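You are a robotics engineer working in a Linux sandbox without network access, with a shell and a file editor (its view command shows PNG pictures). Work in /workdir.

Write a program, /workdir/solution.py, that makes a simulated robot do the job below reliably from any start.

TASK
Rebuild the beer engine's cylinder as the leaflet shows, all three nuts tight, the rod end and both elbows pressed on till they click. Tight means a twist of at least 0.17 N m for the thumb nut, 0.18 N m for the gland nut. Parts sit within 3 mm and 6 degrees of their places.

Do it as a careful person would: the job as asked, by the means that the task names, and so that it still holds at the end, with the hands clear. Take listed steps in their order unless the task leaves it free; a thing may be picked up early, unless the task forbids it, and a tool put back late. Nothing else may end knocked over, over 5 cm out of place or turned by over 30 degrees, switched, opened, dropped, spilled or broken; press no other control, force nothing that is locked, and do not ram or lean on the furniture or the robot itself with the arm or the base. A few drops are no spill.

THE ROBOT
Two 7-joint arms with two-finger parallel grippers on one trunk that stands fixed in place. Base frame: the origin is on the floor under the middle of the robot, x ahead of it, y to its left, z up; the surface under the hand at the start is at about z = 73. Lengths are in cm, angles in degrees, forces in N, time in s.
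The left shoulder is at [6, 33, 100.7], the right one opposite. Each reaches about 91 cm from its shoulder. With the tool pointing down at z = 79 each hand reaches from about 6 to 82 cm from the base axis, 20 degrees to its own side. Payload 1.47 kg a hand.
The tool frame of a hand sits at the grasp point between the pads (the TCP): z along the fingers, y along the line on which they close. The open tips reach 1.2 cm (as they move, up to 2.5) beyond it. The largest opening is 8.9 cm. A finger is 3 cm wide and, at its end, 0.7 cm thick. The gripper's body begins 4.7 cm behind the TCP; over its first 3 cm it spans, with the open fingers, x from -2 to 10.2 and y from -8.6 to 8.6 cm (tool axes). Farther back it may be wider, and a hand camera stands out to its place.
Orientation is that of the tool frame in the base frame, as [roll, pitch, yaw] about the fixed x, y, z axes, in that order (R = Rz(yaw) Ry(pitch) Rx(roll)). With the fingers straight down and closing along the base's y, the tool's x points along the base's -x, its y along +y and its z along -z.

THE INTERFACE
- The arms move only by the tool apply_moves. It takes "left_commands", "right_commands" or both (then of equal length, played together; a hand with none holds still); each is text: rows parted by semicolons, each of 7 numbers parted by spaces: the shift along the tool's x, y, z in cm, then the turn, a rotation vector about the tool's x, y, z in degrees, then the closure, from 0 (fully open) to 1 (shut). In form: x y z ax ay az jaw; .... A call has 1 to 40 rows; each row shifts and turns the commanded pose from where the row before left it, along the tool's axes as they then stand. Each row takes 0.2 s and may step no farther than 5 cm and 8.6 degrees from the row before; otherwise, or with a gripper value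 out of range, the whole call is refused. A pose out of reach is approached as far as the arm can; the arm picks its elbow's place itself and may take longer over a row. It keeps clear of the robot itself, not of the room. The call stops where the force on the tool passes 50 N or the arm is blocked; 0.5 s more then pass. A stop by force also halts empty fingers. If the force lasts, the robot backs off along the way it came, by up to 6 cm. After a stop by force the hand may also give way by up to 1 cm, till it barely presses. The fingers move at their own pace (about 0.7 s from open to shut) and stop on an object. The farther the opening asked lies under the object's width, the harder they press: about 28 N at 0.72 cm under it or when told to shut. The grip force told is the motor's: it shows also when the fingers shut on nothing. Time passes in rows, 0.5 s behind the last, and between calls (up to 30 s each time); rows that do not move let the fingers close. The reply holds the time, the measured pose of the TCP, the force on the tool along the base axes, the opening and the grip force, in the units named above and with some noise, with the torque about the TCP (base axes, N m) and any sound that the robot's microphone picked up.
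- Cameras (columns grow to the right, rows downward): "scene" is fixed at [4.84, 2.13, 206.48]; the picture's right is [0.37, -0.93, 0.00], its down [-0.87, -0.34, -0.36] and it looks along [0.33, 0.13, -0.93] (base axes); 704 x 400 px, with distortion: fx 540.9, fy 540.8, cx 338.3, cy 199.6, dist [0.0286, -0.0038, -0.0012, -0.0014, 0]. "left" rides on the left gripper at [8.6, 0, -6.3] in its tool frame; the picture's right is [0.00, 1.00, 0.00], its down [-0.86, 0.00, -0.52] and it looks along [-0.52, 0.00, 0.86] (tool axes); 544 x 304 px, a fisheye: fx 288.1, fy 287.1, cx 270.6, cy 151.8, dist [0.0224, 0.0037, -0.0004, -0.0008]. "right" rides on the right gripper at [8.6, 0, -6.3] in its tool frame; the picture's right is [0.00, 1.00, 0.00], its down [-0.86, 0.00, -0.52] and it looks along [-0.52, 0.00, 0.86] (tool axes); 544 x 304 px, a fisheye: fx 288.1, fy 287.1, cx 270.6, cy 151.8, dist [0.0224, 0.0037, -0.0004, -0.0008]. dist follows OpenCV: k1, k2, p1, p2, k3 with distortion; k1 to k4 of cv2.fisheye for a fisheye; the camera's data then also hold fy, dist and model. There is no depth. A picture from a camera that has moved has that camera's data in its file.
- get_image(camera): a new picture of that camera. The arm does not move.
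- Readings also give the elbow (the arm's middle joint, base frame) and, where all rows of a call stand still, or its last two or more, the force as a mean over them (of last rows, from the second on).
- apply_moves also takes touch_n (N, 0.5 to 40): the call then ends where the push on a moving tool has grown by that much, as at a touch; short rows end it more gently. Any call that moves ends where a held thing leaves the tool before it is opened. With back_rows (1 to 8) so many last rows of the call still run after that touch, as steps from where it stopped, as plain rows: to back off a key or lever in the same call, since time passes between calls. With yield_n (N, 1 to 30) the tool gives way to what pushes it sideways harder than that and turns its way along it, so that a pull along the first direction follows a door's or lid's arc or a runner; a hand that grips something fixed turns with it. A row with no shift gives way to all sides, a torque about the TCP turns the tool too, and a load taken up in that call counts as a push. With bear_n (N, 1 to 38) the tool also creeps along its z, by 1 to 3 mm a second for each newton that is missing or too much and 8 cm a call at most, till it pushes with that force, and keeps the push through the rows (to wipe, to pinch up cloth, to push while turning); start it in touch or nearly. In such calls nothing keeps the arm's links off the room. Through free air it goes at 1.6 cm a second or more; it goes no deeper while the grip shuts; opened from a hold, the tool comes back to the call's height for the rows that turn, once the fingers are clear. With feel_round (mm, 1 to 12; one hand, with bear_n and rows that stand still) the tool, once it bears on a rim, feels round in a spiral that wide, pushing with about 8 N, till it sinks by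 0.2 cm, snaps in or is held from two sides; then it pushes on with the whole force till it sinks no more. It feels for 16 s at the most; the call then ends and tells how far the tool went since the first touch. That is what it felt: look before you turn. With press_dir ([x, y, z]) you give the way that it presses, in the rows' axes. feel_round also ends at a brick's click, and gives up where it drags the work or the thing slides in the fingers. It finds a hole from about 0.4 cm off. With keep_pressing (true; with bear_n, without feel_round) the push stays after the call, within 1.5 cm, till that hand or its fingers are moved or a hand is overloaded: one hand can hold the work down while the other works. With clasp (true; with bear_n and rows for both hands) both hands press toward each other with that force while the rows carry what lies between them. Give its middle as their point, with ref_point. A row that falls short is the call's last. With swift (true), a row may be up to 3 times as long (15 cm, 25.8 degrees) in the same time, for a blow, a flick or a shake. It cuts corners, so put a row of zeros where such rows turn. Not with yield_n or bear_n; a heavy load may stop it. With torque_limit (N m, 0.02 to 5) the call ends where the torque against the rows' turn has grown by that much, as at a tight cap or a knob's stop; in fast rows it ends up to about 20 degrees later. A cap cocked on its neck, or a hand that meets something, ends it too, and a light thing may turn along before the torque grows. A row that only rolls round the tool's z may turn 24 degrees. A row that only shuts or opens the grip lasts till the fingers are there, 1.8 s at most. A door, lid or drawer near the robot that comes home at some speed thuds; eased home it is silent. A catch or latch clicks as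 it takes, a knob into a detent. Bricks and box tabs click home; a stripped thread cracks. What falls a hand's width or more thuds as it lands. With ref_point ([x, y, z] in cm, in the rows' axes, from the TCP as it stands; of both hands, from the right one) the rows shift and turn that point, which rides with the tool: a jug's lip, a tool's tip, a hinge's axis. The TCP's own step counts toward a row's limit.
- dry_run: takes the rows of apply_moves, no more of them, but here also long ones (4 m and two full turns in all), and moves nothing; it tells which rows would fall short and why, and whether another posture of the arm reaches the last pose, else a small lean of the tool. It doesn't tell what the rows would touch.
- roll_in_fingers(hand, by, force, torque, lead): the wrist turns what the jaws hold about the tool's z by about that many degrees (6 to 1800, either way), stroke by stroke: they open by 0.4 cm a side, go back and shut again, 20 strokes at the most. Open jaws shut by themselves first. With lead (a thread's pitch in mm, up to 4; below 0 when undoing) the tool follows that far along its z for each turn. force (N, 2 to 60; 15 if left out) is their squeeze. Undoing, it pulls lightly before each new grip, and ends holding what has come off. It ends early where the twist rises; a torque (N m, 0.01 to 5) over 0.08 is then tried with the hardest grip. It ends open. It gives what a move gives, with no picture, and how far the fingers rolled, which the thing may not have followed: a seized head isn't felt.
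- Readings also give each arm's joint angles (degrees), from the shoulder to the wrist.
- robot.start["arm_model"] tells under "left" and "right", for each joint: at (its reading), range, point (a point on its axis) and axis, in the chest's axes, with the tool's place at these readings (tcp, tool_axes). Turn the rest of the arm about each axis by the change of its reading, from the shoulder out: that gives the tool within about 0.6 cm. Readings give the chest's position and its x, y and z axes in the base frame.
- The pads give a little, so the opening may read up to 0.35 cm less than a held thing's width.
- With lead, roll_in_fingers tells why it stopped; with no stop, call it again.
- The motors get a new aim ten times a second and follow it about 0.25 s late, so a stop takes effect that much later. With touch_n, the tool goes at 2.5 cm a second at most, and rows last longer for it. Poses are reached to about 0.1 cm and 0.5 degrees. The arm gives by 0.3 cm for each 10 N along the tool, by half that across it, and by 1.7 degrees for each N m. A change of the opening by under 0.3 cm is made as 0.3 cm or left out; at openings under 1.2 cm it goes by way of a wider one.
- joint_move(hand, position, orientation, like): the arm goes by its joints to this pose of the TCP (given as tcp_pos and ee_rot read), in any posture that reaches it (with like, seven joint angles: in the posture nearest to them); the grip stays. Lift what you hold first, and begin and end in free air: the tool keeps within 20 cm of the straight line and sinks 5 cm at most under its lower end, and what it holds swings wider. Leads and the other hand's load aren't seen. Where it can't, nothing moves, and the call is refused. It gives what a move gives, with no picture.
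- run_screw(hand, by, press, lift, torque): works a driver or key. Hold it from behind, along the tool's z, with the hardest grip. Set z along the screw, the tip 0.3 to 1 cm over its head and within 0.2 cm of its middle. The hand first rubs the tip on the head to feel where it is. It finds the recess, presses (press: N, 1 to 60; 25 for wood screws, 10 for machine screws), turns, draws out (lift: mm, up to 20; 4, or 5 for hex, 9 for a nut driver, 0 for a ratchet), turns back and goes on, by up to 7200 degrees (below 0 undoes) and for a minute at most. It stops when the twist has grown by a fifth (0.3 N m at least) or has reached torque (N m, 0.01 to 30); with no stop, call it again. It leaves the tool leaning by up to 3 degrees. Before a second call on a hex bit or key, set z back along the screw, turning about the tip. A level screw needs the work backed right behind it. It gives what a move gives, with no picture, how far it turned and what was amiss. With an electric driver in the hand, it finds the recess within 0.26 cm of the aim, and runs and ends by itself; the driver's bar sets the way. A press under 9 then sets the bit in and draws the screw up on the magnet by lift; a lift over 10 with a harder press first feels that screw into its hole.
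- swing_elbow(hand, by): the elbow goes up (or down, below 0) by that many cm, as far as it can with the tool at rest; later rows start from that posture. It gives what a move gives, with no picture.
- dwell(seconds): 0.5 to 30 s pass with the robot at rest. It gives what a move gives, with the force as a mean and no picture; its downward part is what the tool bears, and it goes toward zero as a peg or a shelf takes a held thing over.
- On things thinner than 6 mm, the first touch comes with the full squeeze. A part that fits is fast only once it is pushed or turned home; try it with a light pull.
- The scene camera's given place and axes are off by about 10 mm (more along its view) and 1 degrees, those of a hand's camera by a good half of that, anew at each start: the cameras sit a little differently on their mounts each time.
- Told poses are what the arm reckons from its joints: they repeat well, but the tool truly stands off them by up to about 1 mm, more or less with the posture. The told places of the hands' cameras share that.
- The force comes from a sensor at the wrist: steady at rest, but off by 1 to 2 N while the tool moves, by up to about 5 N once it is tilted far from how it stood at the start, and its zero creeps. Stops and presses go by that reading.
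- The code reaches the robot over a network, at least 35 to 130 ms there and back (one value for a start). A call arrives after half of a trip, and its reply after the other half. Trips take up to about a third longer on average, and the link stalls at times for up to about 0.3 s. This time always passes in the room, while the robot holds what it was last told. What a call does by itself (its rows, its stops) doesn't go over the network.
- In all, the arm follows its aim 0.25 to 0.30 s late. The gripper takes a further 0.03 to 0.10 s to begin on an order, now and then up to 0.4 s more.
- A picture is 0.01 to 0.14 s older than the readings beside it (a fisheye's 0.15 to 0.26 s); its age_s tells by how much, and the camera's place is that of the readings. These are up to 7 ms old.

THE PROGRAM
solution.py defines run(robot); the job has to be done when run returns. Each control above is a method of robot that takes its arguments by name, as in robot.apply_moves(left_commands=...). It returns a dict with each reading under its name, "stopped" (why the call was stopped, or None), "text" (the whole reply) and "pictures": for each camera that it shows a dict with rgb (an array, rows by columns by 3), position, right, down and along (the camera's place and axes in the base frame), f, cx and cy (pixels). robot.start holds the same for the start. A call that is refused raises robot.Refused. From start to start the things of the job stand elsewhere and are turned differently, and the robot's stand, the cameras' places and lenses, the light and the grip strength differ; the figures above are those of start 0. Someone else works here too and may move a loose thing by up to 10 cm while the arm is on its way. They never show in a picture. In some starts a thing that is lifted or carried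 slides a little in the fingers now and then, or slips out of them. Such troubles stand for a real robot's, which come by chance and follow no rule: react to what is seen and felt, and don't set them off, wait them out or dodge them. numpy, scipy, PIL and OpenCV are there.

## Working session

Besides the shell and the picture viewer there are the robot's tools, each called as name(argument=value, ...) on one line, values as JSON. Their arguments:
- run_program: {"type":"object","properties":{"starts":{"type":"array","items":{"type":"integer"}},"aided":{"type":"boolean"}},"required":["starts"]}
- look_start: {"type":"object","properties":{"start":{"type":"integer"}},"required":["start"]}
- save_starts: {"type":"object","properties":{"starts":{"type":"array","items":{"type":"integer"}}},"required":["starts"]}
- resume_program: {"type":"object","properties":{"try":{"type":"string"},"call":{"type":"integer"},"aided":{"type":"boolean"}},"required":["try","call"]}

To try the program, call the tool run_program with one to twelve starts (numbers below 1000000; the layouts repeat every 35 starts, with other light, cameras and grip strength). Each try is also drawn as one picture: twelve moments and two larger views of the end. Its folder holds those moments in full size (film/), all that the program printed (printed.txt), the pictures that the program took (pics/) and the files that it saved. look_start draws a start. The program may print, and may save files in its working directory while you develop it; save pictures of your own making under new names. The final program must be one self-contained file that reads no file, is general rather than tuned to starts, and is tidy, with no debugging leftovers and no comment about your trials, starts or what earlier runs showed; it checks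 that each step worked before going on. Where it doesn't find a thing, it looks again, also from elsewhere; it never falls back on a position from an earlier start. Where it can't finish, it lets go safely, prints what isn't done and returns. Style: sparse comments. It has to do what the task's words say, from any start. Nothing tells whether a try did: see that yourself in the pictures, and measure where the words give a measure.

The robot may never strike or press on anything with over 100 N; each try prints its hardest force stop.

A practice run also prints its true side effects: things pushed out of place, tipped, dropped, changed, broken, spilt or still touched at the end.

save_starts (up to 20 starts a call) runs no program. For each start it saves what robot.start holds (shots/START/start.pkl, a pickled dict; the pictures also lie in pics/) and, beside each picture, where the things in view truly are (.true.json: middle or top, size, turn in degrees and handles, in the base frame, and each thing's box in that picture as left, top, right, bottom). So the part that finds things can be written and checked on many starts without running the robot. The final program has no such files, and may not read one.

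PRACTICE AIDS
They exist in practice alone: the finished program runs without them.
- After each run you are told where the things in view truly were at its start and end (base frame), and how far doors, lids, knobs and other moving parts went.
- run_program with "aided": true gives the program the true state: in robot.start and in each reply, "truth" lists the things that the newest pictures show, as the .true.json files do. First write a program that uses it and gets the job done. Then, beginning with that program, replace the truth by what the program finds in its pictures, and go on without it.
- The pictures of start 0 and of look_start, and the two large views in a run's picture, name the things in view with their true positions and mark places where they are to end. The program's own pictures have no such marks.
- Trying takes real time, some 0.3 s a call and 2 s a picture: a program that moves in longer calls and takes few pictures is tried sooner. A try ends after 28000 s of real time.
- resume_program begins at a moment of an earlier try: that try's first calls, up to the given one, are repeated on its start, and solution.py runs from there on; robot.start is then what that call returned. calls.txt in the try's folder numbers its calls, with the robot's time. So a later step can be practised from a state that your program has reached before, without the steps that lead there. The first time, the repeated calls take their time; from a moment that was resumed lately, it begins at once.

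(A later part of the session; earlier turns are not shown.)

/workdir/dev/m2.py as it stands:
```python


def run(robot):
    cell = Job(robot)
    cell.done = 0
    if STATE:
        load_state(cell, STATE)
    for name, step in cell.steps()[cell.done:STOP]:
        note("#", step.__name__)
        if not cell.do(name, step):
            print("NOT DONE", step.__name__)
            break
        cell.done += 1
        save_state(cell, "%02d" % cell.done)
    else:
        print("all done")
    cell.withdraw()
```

run_program(starts=[6,14,21,22,5,7,11,13,16,17,18,19], aided=true)

```text
start 6: the program ran to its end; ended at 1660 s after 910 calls; force stops 0; side effects: none; picture: runs/034_start6/film.png
truly, at the start (base frame, cm): inlet valve middle [47.3, 42.8, 74.4], turned -122.0 degrees; barrel seal middle [57.7, -3.4, 73.3], turned 21.0 degrees; barrel seal middle [47.5, 34.1, 73.3], turned 35.0 degrees; cylinder barrel middle [70.3, 23.1, 78.9], turned 165.0 degrees; piston middle [66.3, 34.3, 83.5], turned -59.0 degrees; piston flap middle [78.5, 32.7, 73.4], turned -165.0 degrees; top end middle [75.1, -0.3, 75.2], turned -170.0 degrees; rod seal middle [79.7, 21.5, 73.5], turned 61.0 degrees; thumb nut middle [50.4, -3.8, 73.9], turned 68.0 degrees; thumb nut middle [52.9, 16.7, 73.9], turned 118.0 degrees; gland nut middle [51.2, 24.6, 74.0], turned -52.0 degrees; rod end middle [59.2, -14.2, 73.9], turned -92.0 degrees; inlet elbow middle [77.9, 20.2, 73.7], turned -37.0 degrees; outlet elbow middle [74.1, 13.5, 73.7], turned 160.0 degrees
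truly, at the end (base frame, cm): barrel seal middle [65.9, 12.0, 76.5], turned -39.0 degrees; cylinder barrel middle [66.0, 12.0, 82.1], turned 75.0 degrees; piston middle [65.9, 12.0, 86.7], turned -75.0 degrees; top end middle [64.4, 12.0, 90.3], turned -90.0 degrees; thumb nut middle [65.8, 7.0, 90.4], turned -5.0 degrees; thumb nut middle [65.8, 17.0, 90.4], turned -132.0 degrees; gland nut middle [65.9, 12.0, 92.4], turned -112.0 degrees; rod end middle [65.9, 12.0, 97.8], turned 149.0 degrees; inlet elbow middle [59.3, 12.0, 76.8], turned -92.0 degrees; outlet elbow middle [60.5, 12.0, 90.1], turned -89.0 degrees
flap: the piston flap does not go in
inlet_elbow: the inlet elbow has left the fingers
all done
real 2288 cpu 160

start 14: the program ran to its end; ended at 1489 s after 823 calls; force stops 0; side effects: none; picture: runs/034_start14/film.png
truly, at the start (base frame, cm): inlet valve middle [52.7, 40.5, 74.4], turned 179.0 degrees; barrel seal middle [58.2, 21.6, 73.3], turned 94.0 degrees; barrel seal middle [50.1, 48.8, 73.3], turned -1.0 degrees; cylinder barrel middle [72.5, 9.9, 78.9], turned -96.0 degrees; piston middle [77.4, 28.7, 83.5], turned 155.0 degrees; piston flap middle [74.0, -4.4, 73.4], turned -159.0 degrees; top end middle [68.0, -14.5, 75.2], turned -175.0 degrees; rod seal middle [68.5, 27.9, 73.5], turned 27.0 degrees; thumb nut middle [37.0, -13.4, 73.9], turned -95.0 degrees; thumb nut middle [42.0, -14.2, 73.9], turned -71.0 degrees; gland nut middle [48.8, -13.7, 74.0], turned 168.0 degrees; rod end middle [57.6, -19.5, 73.9], turned -72.0 degrees; inlet elbow middle [56.8, -7.9, 73.7], turned -110.0 degrees; outlet elbow middle [67.4, 10.2, 74.0], turned -13.0 degrees
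truly, at the end (base frame, cm): barrel seal middle [60.9, 7.0, 76.5], turned 18.0 degrees; cylinder barrel middle [60.9, 7.0, 82.1], turned -140.0 degrees; piston middle [60.9, 7.0, 86.7], turned 126.0 degrees; piston flap middle [60.9, 7.0, 79.4], turned -162.0 degrees; top end middle [59.4, 7.0, 90.3], turned -90.0 degrees; thumb nut middle [60.8, 2.0, 90.4], turned -61.0 degrees; thumb nut middle [60.8, 12.0, 90.4], turned -8.0 degrees; gland nut middle [60.9, 6.9, 92.4], turned 171.0 degrees; rod end middle [60.9, 7.0, 97.8], turned 150.0 degrees; inlet elbow middle [54.3, 7.0, 76.8], turned -91.0 degrees; outlet elbow middle [55.5, 7.0, 90.1], turned -90.0 degrees; blue stopper middle [51.3, -63.5, 76.4], turned 90.0 degrees
all done
real 2001 cpu 117

start 21: the program ran to its end; ended at 1588 s after 861 calls; force stops 0; side effects: none; picture: runs/034_start21/film.png
truly, at the start (base frame, cm): inlet valve middle [63.9, 35.4, 74.4], turned -53.0 degrees; barrel seal middle [40.5, 31.9, 73.3], turned -33.0 degrees; barrel seal middle [51.2, 33.4, 73.3], turned -163.0 degrees; cylinder barrel middle [51.0, 16.7, 78.9], turned 83.0 degrees; piston middle [58.6, 21.4, 83.5], turned -125.0 degrees; piston flap middle [70.2, 15.0, 73.4], turned -124.0 degrees; top end middle [71.0, -20.2, 75.2], turned -147.0 degrees; rod seal middle [37.5, 14.0, 73.5], turned -30.0 degrees; thumb nut middle [72.0, -9.2, 73.9], turned -138.0 degrees; thumb nut middle [45.3, -26.6, 73.9], turned 5.0 degrees; gland nut middle [44.1, -18.6, 74.0], turned 59.0 degrees; rod end middle [48.0, 0.0, 73.9], turned 147.0 degrees; inlet elbow middle [55.2, -1.4, 74.3], turned -9.0 degrees; outlet elbow middle [45.1, -6.1, 73.7], turned 172.0 degrees
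truly, at the end (base frame, cm): barrel seal middle [60.8, 2.0, 76.5], turned 106.0 degrees; cylinder barrel middle [60.8, 2.0, 82.1], turned 39.0 degrees; piston middle [60.8, 2.1, 86.7], turned -140.0 degrees; top end middle [59.4, 2.0, 90.3], turned -90.0 degrees; thumb nut middle [60.8, 7.0, 90.4], turned 38.0 degrees; thumb nut middle [60.8, -3.0, 90.4], turned 55.0 degrees; gland nut middle [60.9, 2.0, 92.4], turned 78.0 degrees; rod end middle [60.9, 1.9, 97.8], turned 134.0 degrees; inlet elbow middle [54.2, 2.0, 76.8], turned -90.0 degrees; outlet elbow middle [55.5, 2.0, 90.1], turned -90.0 degrees
all done
real 2225 cpu 153

start 22: the program ran to its end; ended at 2455 s after 1214 calls; force stops 0; side effects: none; picture: runs/034_start22/film.png
truly, at the start (base frame, cm): inlet valve middle [65.7, 20.6, 74.4], turned -34.0 degrees; barrel seal middle [35.0, 25.2, 73.3], turned 5.0 degrees; barrel seal middle [44.2, 21.5, 73.3], turned -48.0 degrees; cylinder barrel middle [48.0, 30.3, 78.9], turned -2.0 degrees; piston middle [56.6, 30.0, 83.5], turned -157.0 degrees; piston flap middle [66.2, 2.0, 73.4], turned 83.0 degrees; top end middle [57.7, -10.8, 75.2], turned -138.0 degrees; rod seal middle [61.8, 28.8, 73.5], turned -6.0 degrees; thumb nut middle [59.2, 21.8, 73.9], turned -163.0 degrees; thumb nut middle [40.1, 2.3, 73.9], turned 106.0 degrees; gland nut middle [44.4, -7.3, 74.0], turned 78.0 degrees; rod end middle [32.4, -15.7, 73.9], turned 175.0 degrees; inlet elbow middle [54.2, 24.2, 73.7], turned 98.0 degrees; outlet elbow middle [50.1, 11.6, 74.3], turned -58.0 degrees
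truly, at the end (base frame, cm): barrel seal middle [55.8, 7.1, 76.5], turned 17.0 degrees; cylinder barrel middle [55.8, 7.1, 82.1], turned -92.0 degrees; piston middle [55.8, 7.1, 86.7], turned 172.0 degrees; piston flap middle [55.7, 7.0, 79.4], turned 85.0 degrees; top end middle [54.4, 7.1, 90.3], turned -90.0 degrees; thumb nut middle [55.8, 2.0, 90.4], turned 90.0 degrees; thumb nut middle [55.8, 12.0, 90.4], turned -50.0 degrees; gland nut middle [55.9, 7.0, 92.4], turned 95.0 degrees; rod end middle [55.8, 7.1, 97.8], turned 156.0 degrees; inlet elbow middle [49.3, 7.0, 76.8], turned -88.0 degrees; outlet elbow middle [50.5, 7.0, 90.1], turned -89.0 degrees; blue stopper middle [46.3, -63.5, 76.4], turned 90.0 degrees
top_end: the top end has left the fingers
outlet_elbow: the outlet elbow has left the fingers
all done
real 2974 cpu 371

start 5: the program ran to its end; ended at 1635 s after 870 calls; force stops 0; side effects: none; picture: runs/034_start5/film.png
truly, at the start (base frame, cm): inlet valve middle [74.5, 24.5, 74.4], turned 147.0 degrees; barrel seal middle [53.2, 1.2, 73.3], turned 34.0 degrees; barrel seal middle [55.0, 12.0, 73.3], turned 84.0 degrees; cylinder barrel middle [77.2, 17.0, 78.9], turned 148.0 degrees; piston middle [67.1, 28.1, 83.5], turned -30.0 degrees; piston flap middle [76.7, -15.0, 73.4], turned -152.0 degrees; top end middle [61.1, -21.5, 75.2], turned 148.0 degrees; rod seal middle [61.9, 15.2, 73.5], turned -5.0 degrees; thumb nut middle [47.9, -20.9, 73.9], turned 154.0 degrees; thumb nut middle [46.2, -16.2, 73.9], turned 99.0 degrees; gland nut middle [47.4, -28.0, 74.0], turned -171.0 degrees; rod end middle [52.1, -9.3, 73.9], turned -128.0 degrees; inlet elbow middle [65.4, 16.5, 73.7], turned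 163.0 degrees; outlet elbow middle [72.0, 11.3, 73.7], turned 104.0 degrees
truly, at the end (base frame, cm): barrel seal middle [65.8, -2.9, 76.5], turned 107.0 degrees; cylinder barrel middle [65.9, -3.0, 82.1], turned 77.0 degrees; piston middle [65.8, -3.0, 86.7], turned -59.0 degrees; piston flap middle [65.9, -3.0, 79.4], turned -133.0 degrees; top end middle [64.4, -3.0, 90.3], turned -90.0 degrees; thumb nut middle [65.8, -8.0, 90.4], turned -166.0 degrees; thumb nut middle [65.8, 2.0, 90.4], turned -178.0 degrees; gland nut middle [65.9, -3.0, 92.4], turned -149.0 degrees; rod end middle [65.8, -3.0, 97.8], turned 120.0 degrees; inlet elbow middle [59.3, -3.0, 76.8], turned -90.0 degrees; outlet elbow middle [60.5, -3.0, 90.1], turned -89.0 degrees
outlet_elbow: the outlet elbow has left the fingers
all done
real 2386 cpu 159

start 7: the program ran to its end; ended at 1413 s after 794 calls; force stops 0; side effects: none; picture: runs/034_start7/film.png
truly, at the start (base frame, cm): inlet valve middle [47.7, 28.3, 74.4], turned 89.0 degrees; barrel seal middle [62.5, 46.1, 73.3], turned -163.0 degrees; barrel seal middle [64.3, 34.3, 73.3], turned -176.0 degrees; cylinder barrel middle [54.6, 22.5, 78.9], turned 75.0 degrees; piston middle [47.1, 10.7, 83.5], turned 85.0 degrees; piston flap middle [42.7, 32.8, 73.4], turned 177.0 degrees; top end middle [68.0, -2.3, 75.2], turned -107.0 degrees; rod seal middle [66.4, 25.3, 73.5], turned 70.0 degrees; thumb nut middle [48.3, -12.9, 73.9], turned 124.0 degrees; thumb nut middle [71.1, 14.8, 73.9], turned 76.0 degrees; gland nut middle [39.0, -3.9, 74.0], turned 128.0 degrees; rod end middle [49.9, -6.4, 73.9], turned -137.0 degrees; inlet elbow middle [71.8, 22.7, 73.7], turned 124.0 degrees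; outlet elbow middle [51.2, 1.5, 73.7], turned -34.0 degrees
truly, at the end (base frame, cm): barrel seal middle [60.8, 12.0, 87.7], turned 21.0 degrees; barrel seal middle [60.8, 12.0, 76.5], turned 92.0 degrees; cylinder barrel middle [60.8, 12.0, 82.2], turned 15.0 degrees; piston middle [60.9, 12.0, 86.7], turned 101.0 degrees; piston flap middle [60.8, 12.0, 79.4], turned 162.0 degrees; top end middle [59.4, 12.0, 90.3], turned -90.0 degrees; thumb nut middle [60.8, 7.0, 90.4], turned 47.0 degrees; thumb nut middle [60.8, 17.0, 90.4], turned -140.0 degrees; gland nut middle [60.9, 12.0, 92.4], turned 146.0 degrees; rod end middle [60.9, 12.0, 97.8], turned 135.0 degrees; inlet elbow middle [54.3, 12.0, 76.8], turned -88.0 degrees; outlet elbow middle [55.5, 12.0, 90.1], turned -88.0 degrees; blue stopper middle [51.3, -58.5, 76.4], turned 90.0 degrees; red stopper middle [51.3, -64.5, 76.4], turned 90.0 degrees
all done
real 2007 cpu 111

start 11: the program ran to its end; ended at 2646 s after 1399 calls; force stops 1, the hardest at 50 N; side effects: none; picture: runs/034_start11/film.png
truly, at the start (base frame, cm): inlet valve middle [58.1, 36.8, 74.4], turned 73.0 degrees; barrel seal middle [52.3, 14.9, 73.3], turned 146.0 degrees; barrel seal middle [56.9, 28.8, 73.3], turned -103.0 degrees; cylinder barrel middle [64.3, 20.2, 78.9], turned 161.0 degrees; piston middle [67.3, 36.1, 83.5], turned -77.0 degrees; piston flap middle [65.6, 28.1, 73.4], turned 8.0 degrees; top end middle [64.9, -12.7, 75.2], turned 126.0 degrees; rod seal middle [77.7, 40.3, 73.5], turned -87.0 degrees; thumb nut middle [52.5, -7.9, 73.9], turned 65.0 degrees; thumb nut middle [49.1, -19.4, 73.9], turned 109.0 degrees; gland nut middle [51.3, 4.5, 74.0], turned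 -133.0 degrees; rod end middle [44.0, -8.3, 73.9], turned -57.0 degrees; inlet elbow middle [51.1, 19.4, 73.7], turned -115.0 degrees; outlet elbow middle [44.8, -12.6, 73.7], turned -14.0 degrees
truly, at the end (base frame, cm): barrel seal middle [65.9, 7.0, 76.5], turned 72.0 degrees; cylinder barrel middle [65.9, 7.0, 82.1], turned 131.0 degrees; piston middle [65.8, 6.9, 86.7], turned -107.0 degrees; piston flap middle [65.8, 7.0, 79.4], turned -16.0 degrees; top end middle [64.4, 7.0, 90.3], turned -90.0 degrees; thumb nut middle [65.8, 12.0, 90.4], turned 141.0 degrees; thumb nut middle [65.8, 2.0, 90.4], turned 35.0 degrees; gland nut middle [65.9, 7.0, 92.4], turned 28.0 degrees; rod end middle [65.9, 6.9, 97.8], turned -27.0 degrees; inlet elbow middle [59.2, 7.0, 76.8], turned -91.0 degrees; outlet elbow middle [60.5, 7.0, 90.1], turned -91.0 degrees
rod_seal: the rod seal does not sit right
rod_seal: the rod seal does not sit right
rod_seal: the rod seal does not sit right
rod_seal: the rod seal does not sit right
rod_end: the rod end is not on its seat
rod_end: the rod end does not sit right
rod_end: the rod end is not on its seat
rod_end: no grip for the rod end
all done
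real 3433 cpu 285

start 13: the program ran to its end; ended at 1533 s after 825 calls; force stops 0; side effects: none; picture: runs/034_start13/film.png
truly, at the start (base frame, cm): inlet valve middle [69.2, 26.8, 74.4], turned 18.0 degrees; barrel seal middle [72.0, 16.8, 73.3], turned -59.0 degrees; barrel seal middle [49.3, 22.7, 73.3], turned -122.0 degrees; cylinder barrel middle [43.0, 40.7, 78.9], turned -10.0 degrees; piston middle [65.5, 32.6, 83.5], turned 43.0 degrees; piston flap middle [43.1, 31.2, 73.4], turned -34.0 degrees; top end middle [68.4, -10.0, 75.2], turned 23.0 degrees; rod seal middle [63.5, 23.7, 73.5], turned 62.0 degrees; thumb nut middle [47.7, -4.2, 73.9], turned 164.0 degrees; thumb nut middle [57.2, -0.6, 73.9], turned 83.0 degrees; gland nut middle [47.5, 2.0, 74.0], turned 41.0 degrees; rod end middle [41.0, -7.8, 73.9], turned 54.0 degrees; inlet elbow middle [39.0, 33.5, 74.6], turned -172.0 degrees; outlet elbow middle [47.5, 21.8, 74.2], turned 17.0 degrees
truly, at the end (base frame, cm): barrel seal middle [60.8, 12.0, 76.5], turned -131.0 degrees; cylinder barrel middle [60.8, 12.0, 82.1], turned -86.0 degrees; piston middle [60.8, 12.1, 86.7], turned 29.0 degrees; top end middle [59.4, 12.0, 90.3], turned -90.0 degrees; thumb nut middle [60.8, 7.0, 90.4], turned 105.0 degrees; thumb nut middle [60.8, 17.0, 90.4], turned -131.0 degrees; gland nut middle [60.9, 12.0, 92.4], turned 59.0 degrees; rod end middle [60.8, 12.1, 97.8], turned 156.0 degrees; inlet elbow middle [54.3, 12.0, 76.8], turned -91.0 degrees; outlet elbow middle [55.5, 12.0, 90.1], turned -90.0 degrees; blue stopper middle [51.3, -58.5, 76.4], turned 90.0 degrees; red stopper middle [51.3, -64.5, 76.4], turned 90.0 degrees
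all done
real 2079 cpu 144

start 16: the program ran to its end; ended at 1462 s after 804 calls; force stops 0; side effects: none; picture: runs/034_start16/film.png
truly, at the start (base frame, cm): inlet valve middle [57.4, 17.8, 74.4], turned 111.0 degrees; barrel seal middle [54.2, 4.2, 73.3], turned -124.0 degrees; barrel seal middle [54.9, 38.7, 73.3], turned -166.0 degrees; cylinder barrel middle [75.9, 33.5, 78.9], turned -152.0 degrees; piston middle [77.6, 21.4, 83.5], turned 25.0 degrees; piston flap middle [69.0, 23.4, 73.4], turned 164.0 degrees; top end middle [70.9, -12.6, 75.2], turned -158.0 degrees; rod seal middle [62.2, 29.7, 73.5], turned -9.0 degrees; thumb nut middle [48.7, -11.4, 73.9], turned 104.0 degrees; thumb nut middle [57.2, -18.7, 73.9], turned 97.0 degrees; gland nut middle [56.2, -8.6, 74.0], turned -105.0 degrees; rod end middle [46.8, -5.6, 73.9], turned 136.0 degrees; inlet elbow middle [50.8, 17.9, 73.7], turned -136.0 degrees; outlet elbow middle [54.0, 28.8, 73.7], turned 174.0 degrees
truly, at the end (base frame, cm): barrel seal middle [65.9, 7.1, 76.5], turned -63.0 degrees; cylinder barrel middle [65.9, 7.1, 82.1], turned 147.0 degrees; piston middle [65.9, 7.0, 86.7], turned 12.0 degrees; top end middle [64.4, 7.0, 90.3], turned -90.0 degrees; thumb nut middle [65.8, 12.0, 90.4], turned 175.0 degrees; thumb nut middle [65.8, 2.0, 90.4], turned 25.0 degrees; gland nut middle [65.8, 7.0, 92.4], turned -102.0 degrees; rod end middle [65.8, 6.9, 97.8], turned -120.0 degrees; inlet elbow middle [59.2, 7.0, 76.8], turned -89.0 degrees; outlet elbow middle [60.5, 7.0, 90.1], turned -90.0 degrees
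upper_seal: the barrel seal does not sit right
all done
real 2198 cpu 101

start 17: the program ran to its end; ended at 1643 s after 936 calls; force stops 0; side effects: none; picture: runs/034_start17/film.png
truly, at the start (base frame, cm): inlet valve middle [45.9, 42.4, 74.4], turned 79.0 degrees; barrel seal middle [70.4, 7.2, 73.3], turned -51.0 degrees; barrel seal middle [50.2, 53.8, 73.3], turned -20.0 degrees; cylinder barrel middle [66.7, 22.4, 78.9], turned -135.0 degrees; piston middle [69.0, 41.9, 83.5], turned -55.0 degrees; piston flap middle [37.2, 24.6, 73.4], turned 3.0 degrees; top end middle [70.3, -7.5, 75.2], turned -102.0 degrees; rod seal middle [47.2, 15.2, 73.5], turned -18.0 degrees; thumb nut middle [39.2, -4.8, 73.9], turned -9.0 degrees; thumb nut middle [39.5, -13.5, 73.9], turned -1.0 degrees; gland nut middle [57.4, -2.6, 74.0], turned -68.0 degrees; rod end middle [50.8, 0.1, 73.9], turned 26.0 degrees; inlet elbow middle [52.6, 28.6, 73.7], turned 30.0 degrees; outlet elbow middle [75.2, 13.0, 73.7], turned 67.0 degrees
truly, at the end (base frame, cm): barrel seal middle [60.9, 12.0, 76.5], turned -153.0 degrees; cylinder barrel middle [60.9, 12.0, 82.1], turned 180.0 degrees; piston middle [60.9, 12.0, 86.7], turned -90.0 degrees; piston flap middle [60.9, 11.9, 79.4], turned 13.0 degrees; top end middle [59.4, 12.0, 90.3], turned -90.0 degrees; thumb nut middle [60.8, 17.0, 90.4], turned 75.0 degrees; thumb nut middle [60.8, 7.0, 90.4], turned -78.0 degrees; gland nut middle [60.9, 11.9, 92.4], turned -49.0 degrees; rod end middle [60.9, 11.9, 97.8], turned 90.0 degrees; inlet elbow middle [54.3, 12.0, 76.8], turned -91.0 degrees; outlet elbow middle [55.5, 12.0, 90.1], turned -90.0 degrees; blue stopper middle [51.3, -58.5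, 76.4], turned 90.0 degrees; red stopper middle [51.3, -64.5, 76.4], turned 90.0 degrees
upper_seal: the barrel seal has left the fingers
all done
real 2622 cpu 148

start 18: the program ran to its end; ended at 1790 s after 975 calls; force stops 0; side effects: none; picture: runs/034_start18/film.png
truly, at the start (base frame, cm): inlet valve middle [39.7, 28.2, 74.4], turned -88.0 degrees; barrel seal middle [60.7, 25.5, 73.3], turned -108.0 degrees; barrel seal middle [48.6, 23.9, 73.3], turned -50.0 degrees; cylinder barrel middle [64.9, 15.4, 78.9], turned -94.0 degrees; piston middle [54.4, 43.1, 83.5], turned 130.0 degrees; piston flap middle [46.3, 44.4, 73.4], turned 127.0 degrees; top end middle [61.5, -8.9, 75.2], turned -79.0 degrees; rod seal middle [41.7, 9.8, 73.5], turned -134.0 degrees; thumb nut middle [39.3, 20.0, 73.9], turned -41.0 degrees; thumb nut middle [35.5, -5.6, 73.9], turned -90.0 degrees; gland nut middle [42.2, -6.5, 74.0], turned 75.0 degrees; rod end middle [50.0, -17.0, 73.9], turned -129.0 degrees; inlet elbow middle [40.3, -15.9, 73.7], turned 76.0 degrees; outlet elbow middle [52.1, -3.9, 73.7], turned 82.0 degrees
truly, at the end (base frame, cm): barrel seal middle [55.8, 7.0, 76.5], turned -21.0 degrees; cylinder barrel middle [55.8, 7.0, 82.1], turned -59.0 degrees; piston middle [55.9, 7.0, 86.7], turned 84.0 degrees; piston flap middle [55.9, 6.9, 79.4], turned 80.0 degrees; top end middle [54.4, 7.1, 90.3], turned -90.0 degrees; thumb nut middle [55.8, 12.0, 90.4], turned -15.0 degrees; thumb nut middle [55.8, 2.0, 90.4], turned -136.0 degrees; gland nut middle [55.9, 7.0, 92.4], turned 84.0 degrees; rod end middle [56.0, 7.0, 97.9], turned 136.0 degrees; inlet elbow middle [49.2, 7.0, 76.8], turned -92.0 degrees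; outlet elbow middle [50.5, 7.1, 90.1], turned -91.0 degrees; blue stopper middle [46.3, -63.5, 76.4], turned 90.0 degrees
barrel: the barrel has left the fingers
outlet_elbow: the outlet elbow has left the fingers
rod_end: the rod end has left the fingers
all done
real 2429 cpu 177

start 19: the program ran to its end; ended at 1461 s after 793 calls; force stops 0; side effects: none; picture: runs/034_start19/film.png
truly, at the start (base frame, cm): inlet valve middle [61.0, 25.5, 75.1], turned -15.0 degrees; barrel seal middle [59.2, 23.4, 73.3], turned -95.0 degrees; barrel seal middle [47.8, 27.1, 73.3], turned -115.0 degrees; cylinder barrel middle [62.7, 32.4, 78.9], turned -172.0 degrees; piston middle [72.8, 15.9, 83.5], turned -47.0 degrees; piston flap middle [75.5, -2.9, 73.4], turned -138.0 degrees; top end middle [54.6, -12.2, 75.2], turned -172.0 degrees; rod seal middle [72.3, 27.1, 73.5], turned 85.0 degrees; thumb nut middle [72.7, 7.8, 73.9], turned -153.0 degrees; thumb nut middle [55.0, -24.7, 73.9], turned 125.0 degrees; gland nut middle [72.6, -14.2, 74.0], turned -97.0 degrees; rod end middle [40.7, -16.0, 73.9], turned -85.0 degrees; inlet elbow middle [59.4, 14.6, 73.7], turned -11.0 degrees; outlet elbow middle [42.5, 18.7, 73.7], turned 29.0 degrees
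truly, at the end (base frame, cm): barrel seal middle [60.8, 2.0, 76.5], turned -170.0 degrees; cylinder barrel middle [60.8, 2.0, 82.1], turned 128.0 degrees; piston middle [60.8, 2.0, 86.7], turned -67.0 degrees; top end middle [59.4, 2.0, 90.3], turned -90.0 degrees; thumb nut middle [60.8, 7.0, 90.4], turned -114.0 degrees; thumb nut middle [60.8, -3.0, 90.4], turned 168.0 degrees; gland nut middle [60.9, 2.0, 92.4], turned -83.0 degrees; rod end middle [60.8, 2.0, 97.8], turned 136.0 degrees; inlet elbow middle [54.3, 2.0, 76.8], turned -89.0 degrees; outlet elbow middle [55.5, 2.0, 90.1], turned -90.0 degrees
all done
real 2040 cpu 122
```

```bash
cd /workdir && ls && ls dev runs | head -80 && cat dev/build.sh && wc -l src/*
```

```text
__pycache__
dev
pics
runs
shots
solution.py
src
start0
dev:
bias.py
build.sh
col1.py
crop.py
dv.py
ed.py
fake.py
keep
lib0.py
logger.py
m1.py
m2.py
m3.py
m4.py
m_survey.py
meas1.py
meas2.py
meas3.py
meas4.py
meas5.py
mkhold.py
mkset.py
mont.py
n.sh
off.py
off2.py
offall.sh
steps.py
t1.py
t10.py
t11.py
t12.py
t13.py
t14.py
t2.py
t3.py
t4.py
t5.py
t6.py
t7.py
t8.py
t9.py
tbar.py
tcal.py
tflap.py
tnut.py
tri.py
tsurvey.py
tyaw.py
v.py
x1.py
x2.py
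x_lib.py
xbot.py
yaw_cases.pkl

runs:
004_start0
005_start0
006_start0
007_start35
008_start36
008_start37
008_start38
008_start39
008_start40
008_start41
008_start42
008_start43
008_start44
008_start45
008_start46
008_start47
009_start35
010_start35
011_start35
012_start35
013_start35
014_start35
#!/bin/bash
# build.sh [final | state.pkl]; env: MAIN, STOP, DROP
cd /workdir
if [ "$1" = final ]; then cat src/[a-z]_*.py > solution.py; else
  cat src/[a-y]_*.py ${MAIN:-dev/m2.py} dev/logger.py > solution.py
  echo "STOP = ${STOP:-None}; DROP = ${DROP:-None}" >> solution.py
  python3 -c "
import sys,zlib,base64,pickle
f='$1'
print('STATE =',repr(base64.b64encode(zlib.compress(open(f,'rb').read())).decode() if f else None))
if f: print('resume at call',pickle.load(open(f,'rb'))['n'],file=sys.stderr)" >> solution.py
fi
python3 -m py_compile solution.py && wc -l solution.py
   224 src/a_geom.py
   183 src/b_shot.py
   178 src/c_models.py
    83 src/d_arm.py
   356 src/e_hand.py
   415 src/f_find.py
   181 src/g_cell.py
   152 src/h_grips.py
   207 src/i_plan.py
   505 src/j_handle.py
    85 src/k_nuts.py
   245 src/l_job.py
     9 src/z_run.py
  2823 total
```

```bash
cd /workdir && cat src/l_job.py src/z_run.py
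```

```text
# ---------------------------------------------------------------- the job

BARREL_FOOT, UPPER_SEAL, TOP_FOOT = 3.27, 14.4, 15.12
BARREL_TOP, TOP_FACE, BOSS, ROD_TOP = 15.05, 16.45, 19.5, 24.2


def seat_at(z, edges=(), x=0.0, y=0.0, **how):
    """A seat for a part's foot at height z; edges are the heights of its foot at which it can catch."""
    return Seat([shift(x, y, z)], [edge - z for edge in edges], **how)


class Job(Handler):
    def loose(self, name):
        """The part of that name that lies handiest."""
        parts = [p for p in self.parts if p.name == name and p.loose]
        return min(parts, key=lambda p: (p.centre[2] < BENCH + 1.2, norm(p.centre - self.base.centre)))

    def fitted(self, name):
        return next(p for p in self.parts if p.name == name and not p.loose)

    def put(self, part, seat):
        move, goal = self.deliver(part, seat)
        self.press(move.hand, goal[2, 3])
        self.let_go(move)
        self.check(move.hand, part)

    def lay(self, part, seat):
        """Lets a light part go over its seat, unless it lies there already."""
        if self.height_in(part, seat) < 1.2:
            part.pose, part.seat = self.base.pose @ seat.poses[0], seat
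            return self.nearest(part.centre)
        move, _ = self.deliver(part, seat)
        self.let_go(move)
        return move.hand

    def clear_the_way(self):
        for part in 2 * sorted(self.parts, key=lambda p: -p.centre[2]):
            if self.in_the_way(part):
                with suppress(Trouble):
                    self.put_aside(part)
                self.recover()

    def seal(self, part, seat):
        self.check(self.lay(part, seat), part, 1.0)
        self.check(self.tamp(part, 4.5, 0.7)[0], part)

    def valve(self, part):
        self.put(part, seat_at(1.8, [FLOOR], force=24))

    def lower_seal(self, part):
        self.seal(part, seat_at(FLOOR, release=0.25, rise=2.0))

    def barrel(self, part):
        self.put(part, seat_at(BARREL_FOOT, [FLOOR + 0.7], force=24, rise=2.8))

    def piston(self, part):
        move, goal = self.deliver(part, seat_at(FLOOR, [BARREL_TOP], rise=BARREL_TOP + 2.4 - FLOOR))
        hand = move.hand
        if hand.pose[2, 3] > goal[2, 3] + 0.3:
            self.look_at_hold(hand, hand.shoot())
            if apart(hand.pose @ hand.grip, hand.base) > 0.8:
                raise Trouble("the piston is not in the barrel")
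            self.press(hand, (hand.base @ move.end @ inv(hand.grip))[2, 3], 25)
        self.let_go(move)
        self.check(hand, part, 0.5)

    def flap(self, part):
        seat = seat_at(6.0, [ROD_TOP], release=13.0, aside=self.rod_tip(self.fitted("piston")))
        self.check(self.lay(part, seat), part, 0.6)

    def upper_seal(self, part):
        self.seal(part, seat_at(UPPER_SEAL, [BARREL_TOP + 0.75], release=0.4, rise=ROD_TOP + 0.5 - UPPER_SEAL))

    def top_end(self, part):
        piston = self.fitted("piston")
        move, goal = self.deliver(part, seat_at(TOP_FOOT, [ROD_TOP, TIE_TOP], aside=self.rod_tip(piston)))
        piston.pose = self.base.pose @ shift(z=FLOOR)
        self.press(move.hand, goal[2, 3], 25)
        self.let_go(move)
        self.check(move.hand, part, 0.3)

    def nut_seat(self, y, z):
        return seat_at(z, [TIE_TOP], y=y, rolls=(0, -42, -21, 21, 42), allows=lambda grip: abs(grip.pitch) <= 30)

    def screw_on(self, move, goal, lead, most):
        """Starts a nut on its thread, turns it by so many degrees at most and lets go; True if it came tight."""
        hand, part = move.hand, move.hand.held
        for _ in range(3):
            winder = Winder(move, goal, lead)
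            hand.slide(-0.08 * UP)
            winder.tighten(400)
            if winder.caught():
                tight = winder.tighten(most)
                move.end = shift(z=-0.5) @ move.end
                self.let_go(move)
                self.check(hand, part, 0.3 if tight else 0.5)
                return tight
            winder.go_back(0)
            self.press(hand, hand.pose[2, 3] - 0.5, 8)
        raise Trouble(f"the {part.name} does not catch its thread")

    def thumb_nut(self, part, y, most):
        self.screw_on(*self.deliver(part, self.nut_seat(y, 17.05)), 0.1, most)

    def first_nut(self, part):
        self.thumb_nut(part, TIE_APART, 1800)

    def second_nut(self, part):
        self.thumb_nut(part, -TIE_APART, 3400)

    def retighten(self, part):
        """Takes a thumb nut on its rod again and turns it tight; True if it was tight already."""
        pose = inv(self.base.pose) @ part.pose
        move, take = self.retake(part, self.nut_seat(pose[1, 3], pose[2, 3]))
        winder = Winder(move, take, 0.03)
        was_tight = winder.strain(TIGHT) > ENOUGH + 0.02
        tight = was_tight or winder.tighten(2600)
        self.let_go(move)
        if not tight:
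            raise Trouble("a thumb nut does not come tight")
        return was_tight

    def tighten_both(self):
        """Each nut takes load off the other, so they are tightened by turns."""
        nuts = sorted((p for p in self.parts if p.name == "thumb nut"), key=lambda p: -carry(inv(self.base.pose), p.centre)[1])
        for nut in 2 * nuts:
            if self.retighten(nut):
                break

    def rod_seal(self, part):
        move, goal = self.deliver(part, seat_at(BOSS - 0.4, [ROD_TOP], host=self.fitted("piston"), force=24))
        move.hand.jaws(move.grip.width - 0.9)
        self.press(move.hand, goal[2, 3], 30)
        self.let_go(move)
        self.check(move.hand, part, 0.8)

    def gland_nut(self, part):
        seat = seat_at(18.9, [ROD_TOP - 1.5], host=self.fitted("piston"), rolls=(0, -70, -35, 35, 70), rise=5.9)
        move, goal = self.deliver(part, seat)
        self.press(move.hand, goal[2, 3], 25)
        if not self.screw_on(move, goal, 0.15, 3000):
            raise Trouble("the gland nut does not come tight")

    def click_home(self, part, top):
        for _ in range(2):
            hand, home = self.tamp(part, 0, top, click=True)
            if home:
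                hand.jaws(3)
                return hand
        raise Trouble(f"the {part.name} does not click")

    def aim_spout(self, hand, part, seat, play, within):
        """Turns a seated elbow until its spout points the right way."""
        for _ in range(4):
            yaw = heading(self.check(hand, part, play)[:3, 0])
            if abs(yaw) > within:
                yaw = heading(self.locate(hand, part)[:3, 0])
            if abs(yaw) < within:
                return
            part.pose = part.pose @ spin(z=yaw)
            move, take = self.retake(part, seat)
            hand, axis = move.hand, frame((take @ move.hand.grip)[:3, 3])
            hand.follow([axis @ spin(z=-a) @ inv(axis) @ hand.aim for a in np.linspace(0, yaw, 2 + int(abs(yaw) / 3))[1:]],
                        still=2, torque_limit=0.4)
            self.let_go(move)
        raise Trouble(f"the {part.name} points the wrong way")

    def elbow_seat(self, x, face, host=None):
        return seat_at(face - STEM + 0.05, [face], x=x, host=host, force=6, allows=lambda grip: grip.low(np.eye(4)) > STEM + 0.1)

    def elbow(self, part, x, face, host=None):
        seat = self.elbow_seat(x, face, host)
        move, goal = self.deliver(part, seat)
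        self.press(move.hand, goal[2, 3], 4)
        self.let_go(move)
        hand = move.hand
        if not self.clicks:
            self.aim_spout(hand, part, seat, 0.9, 2.2)
            hand = self.click_home(part, 3.29)
        self.aim_spout(hand, part, seat, 0.25, 3.5)

    def outlet_elbow(self, part):
        self.elbow(part, OUTLET_X, TOP_FACE, self.fitted("top end"))

    def inlet_elbow(self, part):
        self.elbow(part, INLET_X, SEAT)

    def rod_end(self, part):
        move, goal = self.deliver(part, seat_at(ROD_TOP - 1.2, [ROD_TOP], host=self.fitted("piston"), force=24))
        if not self.clicks:
            self.press(move.hand, goal[2, 3], 28, click=True)
        self.let_go(move)
        self.check(move.hand, part, 0.3 if self.clicks else 1.2)
        if not self.clicks:
            self.check(self.click_home(part, 3.6), part)

    def steps(self):
        return [(None, self.survey), (None, self.clear_the_way),
                ("inlet valve", self.valve), ("barrel seal", self.lower_seal), ("barrel", self.barrel),
                ("piston", self.piston), ("piston flap", self.flap), ("barrel seal", self.upper_seal),
                ("top end", self.top_end), ("thumb nut", self.first_nut), ("thumb nut", self.second_nut),
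                (None, self.tighten_both), ("rod seal", self.rod_seal), ("gland nut", self.gland_nut),
                ("inlet elbow", self.inlet_elbow), ("outlet elbow", self.outlet_elbow), ("rod end", self.rod_end)]

    def secure(self, part, step):
        """Fits a part again if a mishap has knocked it off its seat."""
        try:
            self.check(self.nearest(part.centre), part, 0.4)
        except Trouble:
            part.loose = True
            if not self.do(part.name, step):
                raise

    def do(self, name, step):
        """Does a step, and again after a mishap; False if it cannot be done."""
        parts, self.clicks = [self.loose(name)] if name else [], 0
        for attempt in range(6):
            try:
                self.recover()
                if attempt and name in ("barrel", "piston", "top end") and apart(parts[0].pose, self.base.pose) > 1.5:
                    self.secure(*self.latest)
                step(*parts)
            except (Trouble, self.robot.Refused) as trouble:
                print(f"{step.__name__}: {trouble}")
            else:
                for part in parts:
                    part.loose, self.latest = False, (part, step)
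                return True
        return False

    def withdraw(self):
        """Leaves the hands empty and clear of the work."""
        for hand in self.hands:
            with suppress(Trouble, self.robot.Refused):
                self.empty(hand)
            if hand.held:
                hand.slide((BENCH - hand.pose[2, 3]) * UP, touch_n=3)
                hand.held = None
                hand.jaws(hand.way.gap)
                hand.slide(hand.pose[:3, 2] * -HOVER, 1)
        for hand in self.hands:
            with suppress(Trouble, self.robot.Refused):
                hand.park()


def run(robot):
    job = Job(robot)
    steps = job.steps()
    while steps and job.do(*steps[0]):
        steps.pop(0)
    job.withdraw()
    print("Not done: " + ", ".join(step.__name__ for _, step in steps) if steps else "The cylinder is rebuilt.")
```

```bash
cd /workdir && cat runs/034_start11/printed.txt | cut -c1-200 | tail -40; cat dev/n.sh; cat dev/m2.py
```

```text
rod_seal: the rod seal does not sit right
rod_seal: the rod seal does not sit right
rod_seal: the rod seal does not sit right
rod_seal: the rod seal does not sit right
rod_end: the rod end is not on its seat
rod_end: the rod end does not sit right
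rod_end: the rod end is not on its seat
rod_end: no grip for the rod end
all done
real 3433 cpu 285
#!/bin/bash
# n.sh start from to
d=$(ls -d /workdir/runs/*_start$1 | tail -1); [ -d /workdir/runs/$1 ] && d=/workdir/runs/$1
grep -v "  fit" $d/notes.txt | grep -v "TORQUE\|~ stopped in row [0-9]*: TOUCH\|== state" | sed 's/; the commanded pose is now the measured one//; s/array(//g; s/  */ /g' | cut -c1-${W:-170} | sed -n "/$2/,/${3:-zzzz}/p"


def run(robot):
    cell = Job(robot)
    cell.done = 0
    if STATE:
        load_state(cell, STATE)
    for name, step in cell.steps()[cell.done:STOP]:
        note("#", step.__name__)
        if not cell.do(name, step):
            print("NOT DONE", step.__name__)
            break
        cell.done += 1
        save_state(cell, "%02d" % cell.done)
    else:
        print("all done")
    cell.withdraw()
```

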